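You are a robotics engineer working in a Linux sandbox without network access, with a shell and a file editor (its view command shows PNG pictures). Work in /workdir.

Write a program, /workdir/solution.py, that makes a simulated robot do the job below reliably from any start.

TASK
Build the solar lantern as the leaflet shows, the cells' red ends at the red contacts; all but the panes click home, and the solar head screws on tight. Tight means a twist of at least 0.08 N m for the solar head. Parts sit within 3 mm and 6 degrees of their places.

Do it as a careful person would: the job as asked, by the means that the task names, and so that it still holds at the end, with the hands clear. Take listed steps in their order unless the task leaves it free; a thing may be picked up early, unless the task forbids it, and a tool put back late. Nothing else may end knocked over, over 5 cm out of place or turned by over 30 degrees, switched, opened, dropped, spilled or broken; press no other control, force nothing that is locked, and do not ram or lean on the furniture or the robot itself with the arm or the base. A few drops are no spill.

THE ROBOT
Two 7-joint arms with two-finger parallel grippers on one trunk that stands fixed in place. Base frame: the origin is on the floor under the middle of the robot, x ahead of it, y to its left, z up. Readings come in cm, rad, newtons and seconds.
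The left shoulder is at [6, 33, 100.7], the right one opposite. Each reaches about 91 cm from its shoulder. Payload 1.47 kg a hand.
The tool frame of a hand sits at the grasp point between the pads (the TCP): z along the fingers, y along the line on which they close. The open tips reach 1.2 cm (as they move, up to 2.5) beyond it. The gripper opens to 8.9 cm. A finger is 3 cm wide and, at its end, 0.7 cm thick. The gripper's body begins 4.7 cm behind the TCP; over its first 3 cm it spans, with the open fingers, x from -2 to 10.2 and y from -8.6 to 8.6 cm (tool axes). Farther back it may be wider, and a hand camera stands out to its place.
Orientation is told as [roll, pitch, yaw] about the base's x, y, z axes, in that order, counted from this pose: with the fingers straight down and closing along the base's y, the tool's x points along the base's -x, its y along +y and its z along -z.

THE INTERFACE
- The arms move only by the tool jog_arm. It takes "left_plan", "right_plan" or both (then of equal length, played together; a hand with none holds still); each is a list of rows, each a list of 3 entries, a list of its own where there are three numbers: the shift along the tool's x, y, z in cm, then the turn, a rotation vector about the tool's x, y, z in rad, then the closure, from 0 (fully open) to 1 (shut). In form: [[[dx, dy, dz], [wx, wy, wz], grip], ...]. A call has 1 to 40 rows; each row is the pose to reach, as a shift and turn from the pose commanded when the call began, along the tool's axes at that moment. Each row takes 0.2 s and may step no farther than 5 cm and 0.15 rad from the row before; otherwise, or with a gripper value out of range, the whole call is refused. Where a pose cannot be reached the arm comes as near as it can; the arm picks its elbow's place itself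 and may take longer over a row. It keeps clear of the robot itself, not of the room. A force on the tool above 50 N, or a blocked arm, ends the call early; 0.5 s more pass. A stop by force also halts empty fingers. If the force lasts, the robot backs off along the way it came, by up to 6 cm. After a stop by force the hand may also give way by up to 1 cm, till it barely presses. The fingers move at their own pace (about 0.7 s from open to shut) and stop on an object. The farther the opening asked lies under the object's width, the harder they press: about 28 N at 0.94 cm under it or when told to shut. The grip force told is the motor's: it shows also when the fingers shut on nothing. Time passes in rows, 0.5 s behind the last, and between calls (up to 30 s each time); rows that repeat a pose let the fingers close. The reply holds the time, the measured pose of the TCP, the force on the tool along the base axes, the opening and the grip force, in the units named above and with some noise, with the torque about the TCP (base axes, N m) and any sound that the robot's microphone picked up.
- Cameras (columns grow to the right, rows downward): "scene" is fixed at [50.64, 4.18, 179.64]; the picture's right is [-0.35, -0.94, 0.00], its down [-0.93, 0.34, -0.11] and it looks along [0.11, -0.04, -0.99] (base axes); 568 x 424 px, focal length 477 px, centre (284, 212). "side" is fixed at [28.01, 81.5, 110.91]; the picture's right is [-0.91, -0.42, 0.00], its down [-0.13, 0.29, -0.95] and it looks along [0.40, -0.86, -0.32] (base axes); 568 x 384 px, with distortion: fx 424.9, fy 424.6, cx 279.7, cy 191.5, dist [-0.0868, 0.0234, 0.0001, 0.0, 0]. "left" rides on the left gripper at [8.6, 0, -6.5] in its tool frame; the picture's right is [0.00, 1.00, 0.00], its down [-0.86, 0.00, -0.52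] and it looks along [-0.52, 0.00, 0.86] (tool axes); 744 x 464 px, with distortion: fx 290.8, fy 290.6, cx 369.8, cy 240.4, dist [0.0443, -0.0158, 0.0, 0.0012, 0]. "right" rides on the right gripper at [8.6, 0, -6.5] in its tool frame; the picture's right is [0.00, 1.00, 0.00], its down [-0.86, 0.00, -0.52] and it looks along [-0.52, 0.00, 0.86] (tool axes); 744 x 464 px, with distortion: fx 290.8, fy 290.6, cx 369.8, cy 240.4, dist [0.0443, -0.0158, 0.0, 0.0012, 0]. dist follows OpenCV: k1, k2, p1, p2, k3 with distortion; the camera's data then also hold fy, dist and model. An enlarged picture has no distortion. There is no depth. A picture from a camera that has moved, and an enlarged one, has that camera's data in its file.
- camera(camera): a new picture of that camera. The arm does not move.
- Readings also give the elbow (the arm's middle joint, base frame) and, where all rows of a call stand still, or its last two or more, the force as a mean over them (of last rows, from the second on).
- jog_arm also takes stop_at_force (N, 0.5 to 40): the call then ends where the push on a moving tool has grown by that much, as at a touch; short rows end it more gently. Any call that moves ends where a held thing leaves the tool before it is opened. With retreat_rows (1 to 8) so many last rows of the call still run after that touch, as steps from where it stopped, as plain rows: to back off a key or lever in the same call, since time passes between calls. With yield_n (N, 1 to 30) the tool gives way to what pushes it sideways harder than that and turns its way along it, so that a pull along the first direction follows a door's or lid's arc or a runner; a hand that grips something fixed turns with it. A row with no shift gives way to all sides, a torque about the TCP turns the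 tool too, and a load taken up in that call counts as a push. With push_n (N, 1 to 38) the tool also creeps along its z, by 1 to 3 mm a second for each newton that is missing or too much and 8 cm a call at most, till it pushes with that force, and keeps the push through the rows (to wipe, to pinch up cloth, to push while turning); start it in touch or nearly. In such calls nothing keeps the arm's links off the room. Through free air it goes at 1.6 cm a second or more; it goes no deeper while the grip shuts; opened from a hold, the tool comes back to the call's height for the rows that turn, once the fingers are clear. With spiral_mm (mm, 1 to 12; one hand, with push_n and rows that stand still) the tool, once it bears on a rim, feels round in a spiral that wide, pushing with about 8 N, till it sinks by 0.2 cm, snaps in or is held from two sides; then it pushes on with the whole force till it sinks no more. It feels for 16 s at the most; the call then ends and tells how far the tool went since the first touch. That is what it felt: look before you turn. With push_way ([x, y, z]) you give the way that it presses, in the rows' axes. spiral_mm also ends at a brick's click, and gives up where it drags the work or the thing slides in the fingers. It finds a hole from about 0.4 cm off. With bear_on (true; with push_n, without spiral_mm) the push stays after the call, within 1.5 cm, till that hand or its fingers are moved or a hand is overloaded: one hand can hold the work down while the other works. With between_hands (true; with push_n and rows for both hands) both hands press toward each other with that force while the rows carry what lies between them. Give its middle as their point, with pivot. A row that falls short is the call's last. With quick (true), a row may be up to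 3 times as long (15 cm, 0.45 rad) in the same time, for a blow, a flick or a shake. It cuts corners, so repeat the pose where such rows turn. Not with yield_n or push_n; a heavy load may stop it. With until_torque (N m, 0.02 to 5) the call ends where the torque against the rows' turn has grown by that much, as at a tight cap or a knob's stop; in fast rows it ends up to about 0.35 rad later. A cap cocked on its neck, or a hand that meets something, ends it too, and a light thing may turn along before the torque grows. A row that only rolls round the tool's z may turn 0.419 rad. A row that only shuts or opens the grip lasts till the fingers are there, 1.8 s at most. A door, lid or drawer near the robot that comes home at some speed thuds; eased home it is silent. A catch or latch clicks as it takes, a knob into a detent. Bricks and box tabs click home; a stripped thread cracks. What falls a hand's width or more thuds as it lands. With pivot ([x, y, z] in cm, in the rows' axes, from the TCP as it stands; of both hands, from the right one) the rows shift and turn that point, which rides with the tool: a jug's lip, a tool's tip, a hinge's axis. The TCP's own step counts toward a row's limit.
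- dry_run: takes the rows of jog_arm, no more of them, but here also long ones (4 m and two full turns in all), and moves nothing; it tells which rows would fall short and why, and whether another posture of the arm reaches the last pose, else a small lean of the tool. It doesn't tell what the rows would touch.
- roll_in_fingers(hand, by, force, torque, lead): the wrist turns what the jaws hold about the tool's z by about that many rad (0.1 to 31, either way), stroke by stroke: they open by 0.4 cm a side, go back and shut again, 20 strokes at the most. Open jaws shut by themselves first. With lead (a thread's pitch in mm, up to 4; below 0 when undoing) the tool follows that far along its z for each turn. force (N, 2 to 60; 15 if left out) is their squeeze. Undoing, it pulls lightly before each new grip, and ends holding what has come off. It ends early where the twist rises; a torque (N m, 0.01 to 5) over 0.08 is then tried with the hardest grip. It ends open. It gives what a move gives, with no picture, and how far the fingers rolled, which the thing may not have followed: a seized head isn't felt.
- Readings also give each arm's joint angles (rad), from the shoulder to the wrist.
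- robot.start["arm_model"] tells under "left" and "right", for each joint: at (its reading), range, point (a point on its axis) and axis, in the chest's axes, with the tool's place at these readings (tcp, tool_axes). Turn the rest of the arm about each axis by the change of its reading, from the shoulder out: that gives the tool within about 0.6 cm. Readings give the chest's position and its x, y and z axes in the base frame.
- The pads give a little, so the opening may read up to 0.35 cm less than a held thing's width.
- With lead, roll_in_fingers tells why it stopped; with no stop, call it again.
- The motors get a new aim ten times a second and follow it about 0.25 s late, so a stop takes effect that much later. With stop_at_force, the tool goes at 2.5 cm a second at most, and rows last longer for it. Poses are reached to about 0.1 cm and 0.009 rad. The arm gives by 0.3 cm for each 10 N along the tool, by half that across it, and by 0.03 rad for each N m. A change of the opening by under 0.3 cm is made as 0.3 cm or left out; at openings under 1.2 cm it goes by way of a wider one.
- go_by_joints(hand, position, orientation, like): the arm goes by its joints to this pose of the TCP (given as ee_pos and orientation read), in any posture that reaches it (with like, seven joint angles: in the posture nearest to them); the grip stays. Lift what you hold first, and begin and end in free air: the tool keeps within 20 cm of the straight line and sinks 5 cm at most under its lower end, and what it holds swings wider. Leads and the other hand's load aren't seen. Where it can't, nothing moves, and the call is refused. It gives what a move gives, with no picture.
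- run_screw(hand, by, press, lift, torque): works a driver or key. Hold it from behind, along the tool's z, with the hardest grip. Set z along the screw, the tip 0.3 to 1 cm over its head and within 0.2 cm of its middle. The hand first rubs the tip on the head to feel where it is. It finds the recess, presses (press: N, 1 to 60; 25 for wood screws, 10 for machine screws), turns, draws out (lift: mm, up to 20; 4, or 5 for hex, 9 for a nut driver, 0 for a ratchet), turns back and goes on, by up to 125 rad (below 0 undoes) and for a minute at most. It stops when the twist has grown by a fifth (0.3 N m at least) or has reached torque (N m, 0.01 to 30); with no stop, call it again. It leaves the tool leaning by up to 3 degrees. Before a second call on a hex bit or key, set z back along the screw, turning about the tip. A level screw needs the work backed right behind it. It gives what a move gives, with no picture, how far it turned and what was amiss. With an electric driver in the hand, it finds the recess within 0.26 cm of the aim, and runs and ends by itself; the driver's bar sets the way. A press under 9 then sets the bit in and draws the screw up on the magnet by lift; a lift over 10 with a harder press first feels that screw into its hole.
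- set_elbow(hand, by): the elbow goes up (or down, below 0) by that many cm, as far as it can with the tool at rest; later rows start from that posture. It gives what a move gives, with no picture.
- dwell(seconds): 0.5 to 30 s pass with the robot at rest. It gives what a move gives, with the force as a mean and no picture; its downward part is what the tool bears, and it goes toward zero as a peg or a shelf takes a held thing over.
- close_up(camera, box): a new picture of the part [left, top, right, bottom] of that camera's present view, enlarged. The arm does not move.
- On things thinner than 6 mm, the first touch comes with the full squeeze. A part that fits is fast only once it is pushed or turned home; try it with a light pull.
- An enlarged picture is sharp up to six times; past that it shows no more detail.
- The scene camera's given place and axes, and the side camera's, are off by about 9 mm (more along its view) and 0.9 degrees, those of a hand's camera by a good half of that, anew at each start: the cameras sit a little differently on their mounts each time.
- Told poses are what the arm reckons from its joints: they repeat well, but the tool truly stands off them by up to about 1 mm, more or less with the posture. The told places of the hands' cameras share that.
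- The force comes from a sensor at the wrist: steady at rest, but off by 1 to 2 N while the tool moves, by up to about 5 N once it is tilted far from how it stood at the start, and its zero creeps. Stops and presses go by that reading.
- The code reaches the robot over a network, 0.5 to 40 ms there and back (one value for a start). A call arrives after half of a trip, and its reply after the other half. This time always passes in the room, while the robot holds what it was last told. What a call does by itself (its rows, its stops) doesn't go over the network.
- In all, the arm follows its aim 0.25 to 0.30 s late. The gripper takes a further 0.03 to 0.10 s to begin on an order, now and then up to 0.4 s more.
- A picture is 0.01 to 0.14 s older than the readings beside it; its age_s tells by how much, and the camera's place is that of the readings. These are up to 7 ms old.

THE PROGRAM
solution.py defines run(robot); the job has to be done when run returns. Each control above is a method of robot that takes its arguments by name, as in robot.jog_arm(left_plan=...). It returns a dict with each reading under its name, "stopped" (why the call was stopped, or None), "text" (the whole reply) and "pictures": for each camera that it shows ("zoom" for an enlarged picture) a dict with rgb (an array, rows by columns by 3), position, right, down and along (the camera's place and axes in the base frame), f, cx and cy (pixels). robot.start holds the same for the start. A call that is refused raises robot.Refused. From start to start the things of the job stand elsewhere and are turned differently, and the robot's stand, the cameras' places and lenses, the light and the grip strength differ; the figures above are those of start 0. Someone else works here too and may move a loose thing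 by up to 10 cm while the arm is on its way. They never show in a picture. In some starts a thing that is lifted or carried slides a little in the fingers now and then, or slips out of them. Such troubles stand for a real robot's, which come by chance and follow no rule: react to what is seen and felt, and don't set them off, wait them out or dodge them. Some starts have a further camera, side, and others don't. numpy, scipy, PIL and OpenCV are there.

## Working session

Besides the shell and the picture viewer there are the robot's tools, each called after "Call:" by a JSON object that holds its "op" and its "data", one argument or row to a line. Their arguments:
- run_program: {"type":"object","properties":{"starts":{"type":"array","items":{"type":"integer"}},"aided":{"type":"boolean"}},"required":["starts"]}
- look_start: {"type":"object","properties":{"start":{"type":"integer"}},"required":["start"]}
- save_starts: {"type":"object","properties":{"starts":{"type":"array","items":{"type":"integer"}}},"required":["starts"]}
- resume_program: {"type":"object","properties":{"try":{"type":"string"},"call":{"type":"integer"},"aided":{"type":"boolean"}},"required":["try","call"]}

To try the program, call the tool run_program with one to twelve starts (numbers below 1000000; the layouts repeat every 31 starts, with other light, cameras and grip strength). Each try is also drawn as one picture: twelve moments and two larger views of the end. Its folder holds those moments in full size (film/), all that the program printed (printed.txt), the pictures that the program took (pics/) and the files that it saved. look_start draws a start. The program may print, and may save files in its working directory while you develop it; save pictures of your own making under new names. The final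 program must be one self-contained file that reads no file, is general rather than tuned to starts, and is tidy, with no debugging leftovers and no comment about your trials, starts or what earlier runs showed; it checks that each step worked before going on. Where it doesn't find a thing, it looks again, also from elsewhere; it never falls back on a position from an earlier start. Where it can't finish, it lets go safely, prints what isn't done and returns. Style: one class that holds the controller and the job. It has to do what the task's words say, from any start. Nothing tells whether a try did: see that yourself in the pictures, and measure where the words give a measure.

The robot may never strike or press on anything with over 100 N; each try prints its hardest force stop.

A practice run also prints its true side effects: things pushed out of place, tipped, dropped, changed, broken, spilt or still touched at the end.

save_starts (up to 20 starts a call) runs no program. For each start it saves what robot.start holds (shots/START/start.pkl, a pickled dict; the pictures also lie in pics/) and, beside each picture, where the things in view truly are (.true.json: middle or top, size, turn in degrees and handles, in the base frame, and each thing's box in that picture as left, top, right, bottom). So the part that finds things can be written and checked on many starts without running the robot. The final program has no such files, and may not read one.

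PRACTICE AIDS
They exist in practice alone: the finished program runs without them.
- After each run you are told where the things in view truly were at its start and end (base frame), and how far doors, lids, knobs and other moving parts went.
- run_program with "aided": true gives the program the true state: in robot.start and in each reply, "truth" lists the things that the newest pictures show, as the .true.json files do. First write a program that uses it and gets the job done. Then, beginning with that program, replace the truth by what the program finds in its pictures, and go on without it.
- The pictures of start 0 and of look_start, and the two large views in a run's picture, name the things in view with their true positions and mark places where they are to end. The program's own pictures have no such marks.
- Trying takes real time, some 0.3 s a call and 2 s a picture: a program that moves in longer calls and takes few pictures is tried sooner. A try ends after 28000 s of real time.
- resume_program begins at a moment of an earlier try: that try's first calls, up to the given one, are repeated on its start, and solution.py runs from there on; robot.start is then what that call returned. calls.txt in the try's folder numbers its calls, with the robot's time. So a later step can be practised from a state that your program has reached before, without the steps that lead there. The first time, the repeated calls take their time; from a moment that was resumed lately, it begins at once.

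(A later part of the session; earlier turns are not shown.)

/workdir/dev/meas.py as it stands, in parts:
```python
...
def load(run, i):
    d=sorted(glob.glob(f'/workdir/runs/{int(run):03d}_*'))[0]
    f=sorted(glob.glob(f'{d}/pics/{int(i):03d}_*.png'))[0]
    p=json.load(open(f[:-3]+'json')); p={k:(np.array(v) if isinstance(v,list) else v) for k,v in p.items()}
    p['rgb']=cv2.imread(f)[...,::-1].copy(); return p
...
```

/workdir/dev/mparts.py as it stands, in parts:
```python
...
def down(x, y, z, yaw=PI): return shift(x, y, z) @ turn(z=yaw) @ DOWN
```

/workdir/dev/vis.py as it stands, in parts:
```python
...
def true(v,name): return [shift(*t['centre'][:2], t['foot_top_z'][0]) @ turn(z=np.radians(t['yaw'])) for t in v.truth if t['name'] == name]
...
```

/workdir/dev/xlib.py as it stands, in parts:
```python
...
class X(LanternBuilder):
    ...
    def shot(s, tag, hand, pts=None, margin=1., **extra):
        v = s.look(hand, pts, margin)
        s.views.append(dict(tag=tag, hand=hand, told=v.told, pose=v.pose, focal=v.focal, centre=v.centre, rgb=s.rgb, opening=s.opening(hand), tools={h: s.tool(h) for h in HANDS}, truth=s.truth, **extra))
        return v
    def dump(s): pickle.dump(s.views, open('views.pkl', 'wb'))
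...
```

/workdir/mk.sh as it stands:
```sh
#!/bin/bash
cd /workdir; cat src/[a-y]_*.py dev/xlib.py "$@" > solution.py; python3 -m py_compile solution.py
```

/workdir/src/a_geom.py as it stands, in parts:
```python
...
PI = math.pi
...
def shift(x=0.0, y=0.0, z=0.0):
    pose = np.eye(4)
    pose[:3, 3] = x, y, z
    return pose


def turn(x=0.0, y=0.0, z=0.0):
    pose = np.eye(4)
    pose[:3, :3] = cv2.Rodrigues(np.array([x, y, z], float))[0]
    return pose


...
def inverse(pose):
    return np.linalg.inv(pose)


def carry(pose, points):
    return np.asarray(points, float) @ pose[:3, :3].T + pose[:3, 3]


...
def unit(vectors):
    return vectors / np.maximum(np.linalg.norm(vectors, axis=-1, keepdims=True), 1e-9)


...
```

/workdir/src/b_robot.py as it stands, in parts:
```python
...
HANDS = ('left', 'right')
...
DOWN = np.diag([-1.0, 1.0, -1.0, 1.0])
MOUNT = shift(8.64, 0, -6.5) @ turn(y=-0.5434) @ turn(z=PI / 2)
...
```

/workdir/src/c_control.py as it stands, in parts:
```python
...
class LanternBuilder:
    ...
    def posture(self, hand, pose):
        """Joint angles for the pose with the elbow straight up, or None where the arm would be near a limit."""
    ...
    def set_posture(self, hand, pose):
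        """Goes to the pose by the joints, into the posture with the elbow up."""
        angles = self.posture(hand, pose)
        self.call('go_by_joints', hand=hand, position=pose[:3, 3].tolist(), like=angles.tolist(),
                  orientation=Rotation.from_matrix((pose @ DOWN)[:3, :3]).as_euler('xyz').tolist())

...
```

View /workdir/view/m.png

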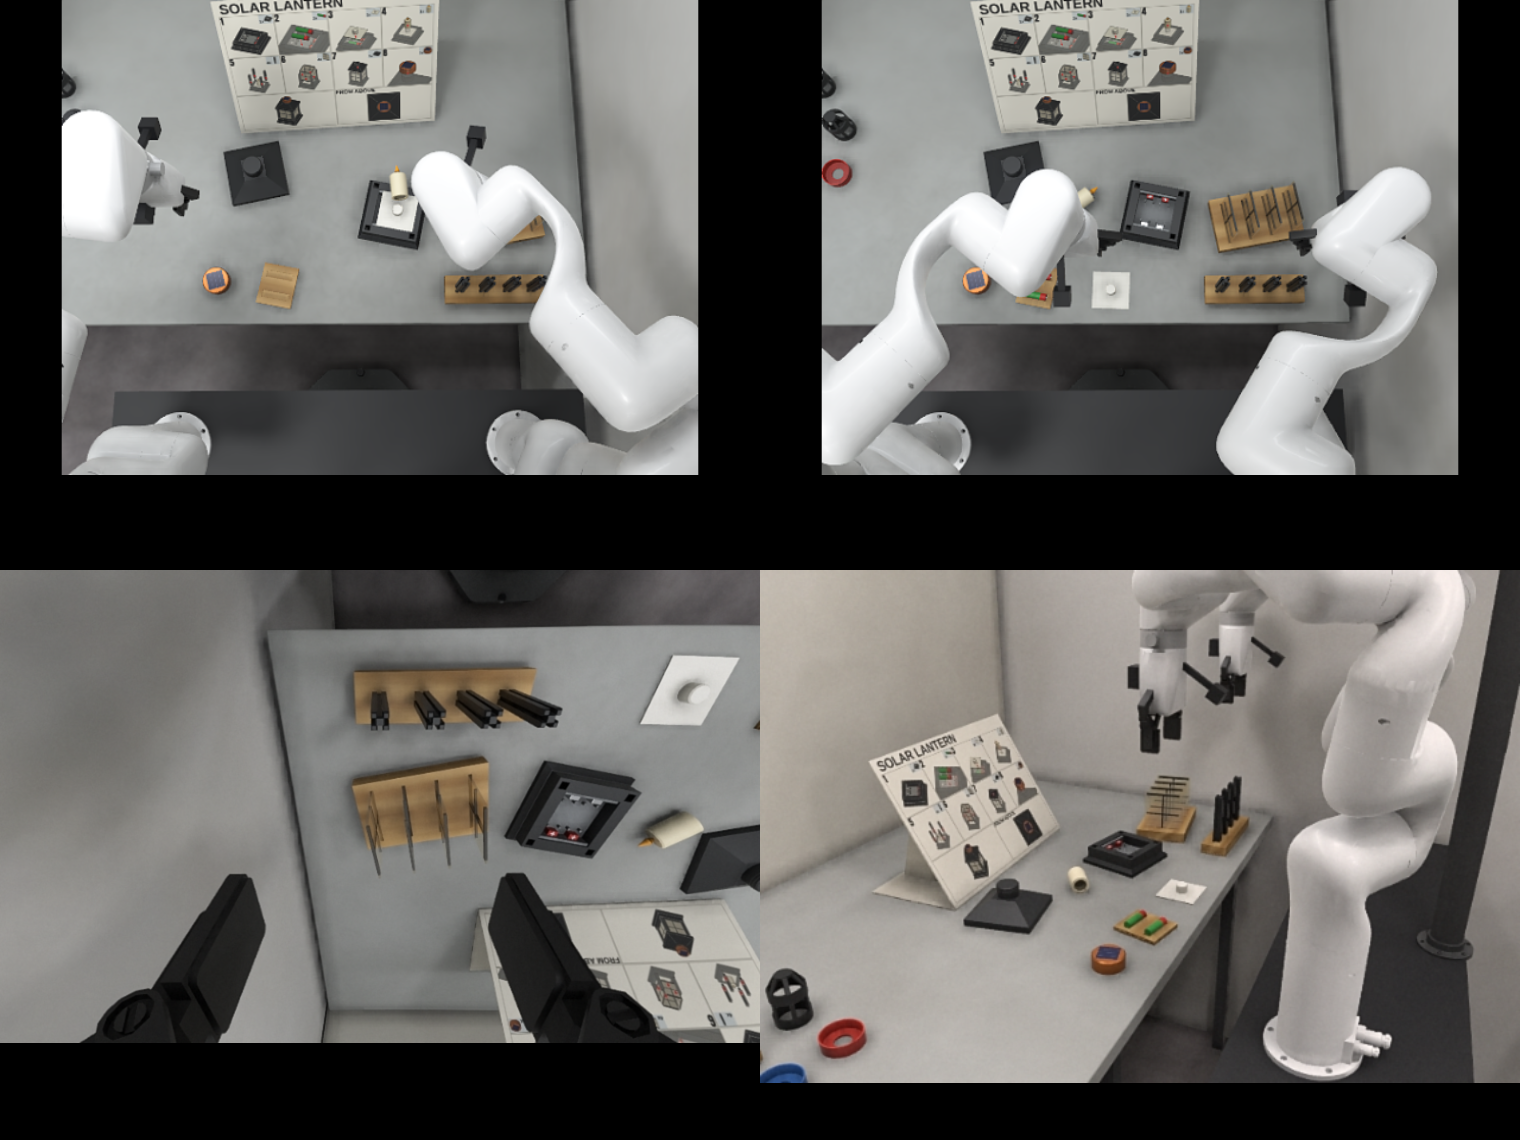

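```bash
cd /workdir; python3 - <<'E'
import pickle,numpy as np
np.set_printoptions(precision=2,suppress=True,linewidth=200)
for s in range(31):
    d=pickle.load(open(f'shots/{s}/start.pkl','rb'))
    print(s,*[np.array(d[h+k]) for h in('left','right') for k in('_ee_pos','_joint angles')],np.array(d['right_elbow']),d['left_orientation'][2],d['right_orientation'][2], 'side' in d['pictures'])
E
```

```text
0 [ 44.26  13.55 103.02] [ 0.77 -0.17 -0.28  2.04 -0.05  1.27 -2.63] [ 41.27 -20.81 103.19] [ 0.48 -0.36 -0.12  2.21 -0.04  1.29 -2.77] [  1.5  -36.11 129.99] 0.0 0.002 True
1 [ 43.47  15.67 106.35] [ 1.3  -0.32 -0.74  2.   -0.22  1.39 -2.52] [ 41.76 -19.88 101.97] [ 0.61 -0.34 -0.23  2.22 -0.08  1.25 -2.72] [  2.71 -36.7  130.01] -0.002 0.0 True
2 [ 38.85   4.58 108.86] [ 0.57 -0.15  0.13  1.85  0.02  1.44 -2.44] [ 45.87 -44.73 103.61] [-1.38 -0.39  0.93  2.06  0.32  1.34  2.58] [  8.61 -24.   129.  ] 0.002 0.0 True
3 [ 45.93   5.58 101.09] [ 0.48  0.02  0.12  1.89 -0.    1.23 -2.54] [ 43.84 -30.53 102.05] [-1.13 -0.66  0.94  2.19  0.52  1.4   2.73] [  3.32 -17.32 125.79] 0.0 0.0 True
4 [ 37.78  10.26 106.29] [ 0.77 -0.3  -0.13  2.07 -0.04  1.37 -2.48] [ 48.3  -35.54  99.54] [-1.06 -0.29  0.91  2.13  0.24  1.2   2.88] [  7.11 -26.39 129.7 ] 0.002 0.002 True
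5 [ 38.83   4.97 105.28] [ 0.62 -0.16  0.08  1.97  0.01  1.33 -2.45] [ 40.29 -29.55 106.51] [-0.84 -0.64  0.69  2.18  0.39  1.5   2.85] [ -1.   -20.11 126.6 ] 0.0 0.0 True
6 [ 38.93   4.6  105.36] [ 0.57 -0.15  0.13  1.96  0.02  1.34 -2.44] [ 51.73 -36.84 100.57] [-1.61 -0.41  1.35  1.98  0.41  1.28  2.73] [ 11.6  -22.81 128.09] 0.002 0.0 True
7 [ 38.96   4.01 105.85] [ 0.58 -0.14  0.13  1.93  0.02  1.35 -2.44] [ 40.89 -32.11 104.14] [-0.88 -0.62  0.69  2.24  0.38  1.42  2.79] [ -0.09 -20.3  126.9 ] 0.0 0.0 True
8 [ 38.69   5.56 108.39] [ 0.64 -0.18  0.05  1.89  0.01  1.42 -2.45] [ 37.59 -27.06 106.38] [-0.96 -0.85  0.74  2.22  0.54  1.62  2.75] [ -2.31 -14.91 122.81] -0.002 -0.002 True
9 [ 38.75   5.65 106.66] [ 0.57 -0.18  0.11  1.95  0.02  1.37 -2.46] [ 44.73 -32.16 101.92] [-0.91 -0.46  0.78  2.19  0.33  1.3   2.87] [  3.01 -23.09 128.59] 0.0 0.002 True
10 [ 44.79  11.63 105.9 ] [ 0.47 -0.13  0.03  1.92  0.    1.35 -2.64] [ 39.84 -35.54 107.05] [-1.08 -0.69  0.71  2.17  0.43  1.54  2.62] [  1.7  -17.59 125.79] -0.002 0.0 True
11 [ 38.05   9.12 108.43] [ 0.87 -0.27 -0.2   1.98 -0.05  1.43 -2.45] [ 39.16 -24.72 109.33] [ 0.36 -0.46 -0.09  2.12 -0.04  1.48 -2.85] [ -1.59 -36.38 129.3 ] -0.001 -0.002 True
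12 [ 38.79   5.2  104.88] [ 0.57 -0.17  0.12  1.99  0.02  1.32 -2.46] [ 38.61 -36.84 105.71] [-1.09 -0.73  0.68  2.24  0.44  1.51  2.57] [  1.29 -16.81 125.3 ] 0.0 0.0 True
13 [ 44.7   12.01 102.  ] [ 0.9  -0.14 -0.38  2.03 -0.05  1.24 -2.6 ] [ 43.4  -31.11 103.61] [-1.13 -0.66  0.9   2.17  0.5   1.45  2.73] [  3.09 -17.41 125.9 ] 0.0 0.0 True
14 [ 38.04   9.31 109.43] [ 0.87 -0.27 -0.2   1.95 -0.05  1.46 -2.46] [ 42.   -33.01 101.16] [-1.03 -0.64  0.82  2.28  0.46  1.35  2.71] [  1.8  -18.49 126.28] 0.0 0.0 True
15 [ 45.31   9.07 103.11] [ 0.5  -0.06  0.04  1.93  0.    1.28 -2.6 ] [ 39.56 -24.04 109.62] [ 0.36 -0.44 -0.07  2.09 -0.03  1.49 -2.85] [ -1.09 -36.08 129.41] -0.002 0.0 True
16 [ 46.26   2.85 108.67] [ 0.46  0.09  0.19  1.6  -0.02  1.46 -2.48] [ 42.26 -30.13 103.99] [ 0.74 -0.47 -0.54  2.21 -0.24  1.35 -2.83] [  1.   -41.19 128.9 ] 0.0 0.0 True
17 [ 38.04   9.19 108.11] [ 0.74 -0.27 -0.09  1.99 -0.02  1.42 -2.48] [ 40.69 -21.91 102.68] [ 0.48 -0.39 -0.14  2.25 -0.06  1.28 -2.78] [  0.69 -36.61 129.77] -0.002 0.002 True
18 [ 45.91   5.93 101.72] [ 0.51  0.02  0.09  1.88 -0.    1.25 -2.54] [ 44.34 -29.75 102.57] [-1.13 -0.64  0.95  2.16  0.51  1.41  2.77] [  3.39 -17.7  126.11] 0.0 0.0 True
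19 [ 45.37   9.28 102.33] [ 0.5  -0.06  0.04  1.95  0.    1.25 -2.6 ] [ 38.11 -26.24 106.01] [ 0.7  -0.56 -0.37  2.25 -0.2   1.43 -2.73] [ -1.59 -41.8  128.1 ] -0.002 0.0 True
20 [ 44.32  13.36 102.07] [ 0.77 -0.17 -0.27  2.06 -0.05  1.24 -2.63] [ 44.53 -30.29 104.15] [-0.9  -0.48  0.79  2.13  0.34  1.37  2.9 ] [  2.49 -22.71 128.4 ] 0.002 0.0 True
21 [ 37.72  10.46 108.87] [ 0.76 -0.3  -0.12  2.   -0.04  1.44 -2.49] [ 47.95 -30.39 103.57] [-1.55 -0.87  1.12  1.99  0.76  1.61  2.56] [ 10.22 -12.02 121.41] 0.0 0.0 True
22 [ 37.85   9.93 108.43] [ 0.88 -0.29 -0.22  2.   -0.06  1.43 -2.46] [ 35.95 -29.15 109.49] [-0.96 -0.85  0.65  2.17  0.48  1.7   2.71] [ -2.51 -15.31 123.1 ] 0.0 -0.002 True
23 [ 38.76   5.65 107.77] [ 0.64 -0.18  0.05  1.92  0.01  1.4  -2.45] [ 40.53 -34.77 104.95] [-1.07 -0.69  0.75  2.21  0.45  1.48  2.65] [  1.69 -17.6  125.8 ] 0.002 0.0 True
24 [44.75 11.94 99.26] [ 0.47 -0.11  0.03  2.09  0.    1.16 -2.65] [ 38.9  -25.03 104.94] [ 0.35 -0.48 -0.09  2.26 -0.04  1.36 -2.86] [ -2.19 -36.5  129.1 ] 0.0 0.0 True
25 [ 44.53  12.76 103.33] [ 0.98 -0.17 -0.46  2.01 -0.08  1.28 -2.59] [ 40.13 -23.04 109.05] [ 0.35 -0.41 -0.06  2.09 -0.02  1.46 -2.83] [ -0.41 -35.7  129.6 ] 0.002 0.0 True
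26 [ 45.45   8.77 100.75] [ 0.5  -0.04  0.05  1.98  0.    1.21 -2.59] [ 41.46 -33.69 106.65] [-1.13 -0.69  0.79  2.14  0.47  1.54  2.65] [  2.71 -16.98 125.61] 0.0 0.0 True
27 [ 38.36   7.78 108.94] [ 0.69 -0.23 -0.03  1.93 -0.01  1.44 -2.48] [ 43.   -31.43  99.33] [-1.25 -0.79  1.    2.27  0.65  1.42  2.6 ] [  4.2  -13.71 123.29] 0.0 0.0 True
28 [ 45.2   10.18 100.53] [ 0.48 -0.08  0.05  2.02  0.01  1.2  -2.62] [ 48.13 -35.08 103.62] [-1.2  -0.39  0.98  2.04  0.33  1.34  2.81] [  7.01 -23.61 128.89] 0.004 0.0 True
29 [ 43.97  14.43 104.95] [ 0.7  -0.2  -0.23  2.01 -0.04  1.32 -2.65] [ 34.19 -19.1  100.92] [ 0.38 -0.56  0.07  2.43  0.04  1.27 -2.72] [ -4.51 -36.8  128.29] 0.0 0.0 True
30 [ 44.66  12.16 102.05] [ 0.71 -0.13 -0.2   2.03 -0.03  1.24 -2.62] [ 39.84 -30.45 105.84] [-0.85 -0.66  0.67  2.21  0.39  1.48  2.82] [ -1.3  -19.81 126.4 ] 0.0 0.0 True
```

```bash
cd /workdir; cat > dev/e9.py <<'E'

def run(robot):
    s = X(robot); s.verbose = False
    try: job(s)
    finally: s.dump()
def gaze(hand, point, back, side, roll, dist):
    out = unit(np.r_[point[:2] - (6, 33 if hand == 'left' else -33), 0]); left = np.cross([0, 0, 1], out)
    along = unit(out * back + left * side - [0, 0, 1])
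    right = unit(np.cross(along, out)); C = shift(*(point - along * dist)); C[:3, :3] = np.c_[right, np.cross(along, right), along]
    return C @ turn(z=roll) @ turn(x=-0.1) @ inverse(MOUNT)
def job(s):
    B = s.true('lantern base')[0]
    for hand in HANDS:
        side = 1 if hand == 'left' else -1
        s.set_posture(hand, shift(48, 21 * side, 107) @ turn(y=-.3) @ turn(z=PI) @ DOWN); s.shot('near', hand)
    for hand in HANDS:
        side = 1 if hand == 'left' else -1
        s.set_posture(hand, shift(66, 21 * side, 107) @ turn(y=-.6) @ turn(z=PI) @ DOWN); s.shot('far', hand)
        s.set_posture(hand, down(42, 36 if side > 0 else -27, 110))
    for hand in HANDS:
        side = 1 if hand == 'left' else -1
        for back, sd, roll in ((0, 0, 0), (0.1, 0, 1.4), (0.1, 0, -1.4), (.5, .35, 0.5), (.5, -.35, -0.5)):
            for more in np.arange(0, .8, .1):
                g = gaze(hand, B[:3, 3] + [0, 0, 2], back + more, sd, roll, 36 * math.hypot(1, back + more, sd) ** .8)
                if s.posture(hand, g) is not None: break
            else: print('skip', hand, back, sd, roll); continue
            print(hand, round(more, 1), g[:3, 3], g[:3, 2], carry(g, [0, 0, -24.7]))
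            s.set_posture(hand, g); s.shot('cal', hand, [B[:3, 3] + [0, 0, 2]], 10)
        s.set_posture(hand, down(42, 36 if side > 0 else -27, 110))
E
./mk.sh dev/e9.py
```

```text
(no output)
```

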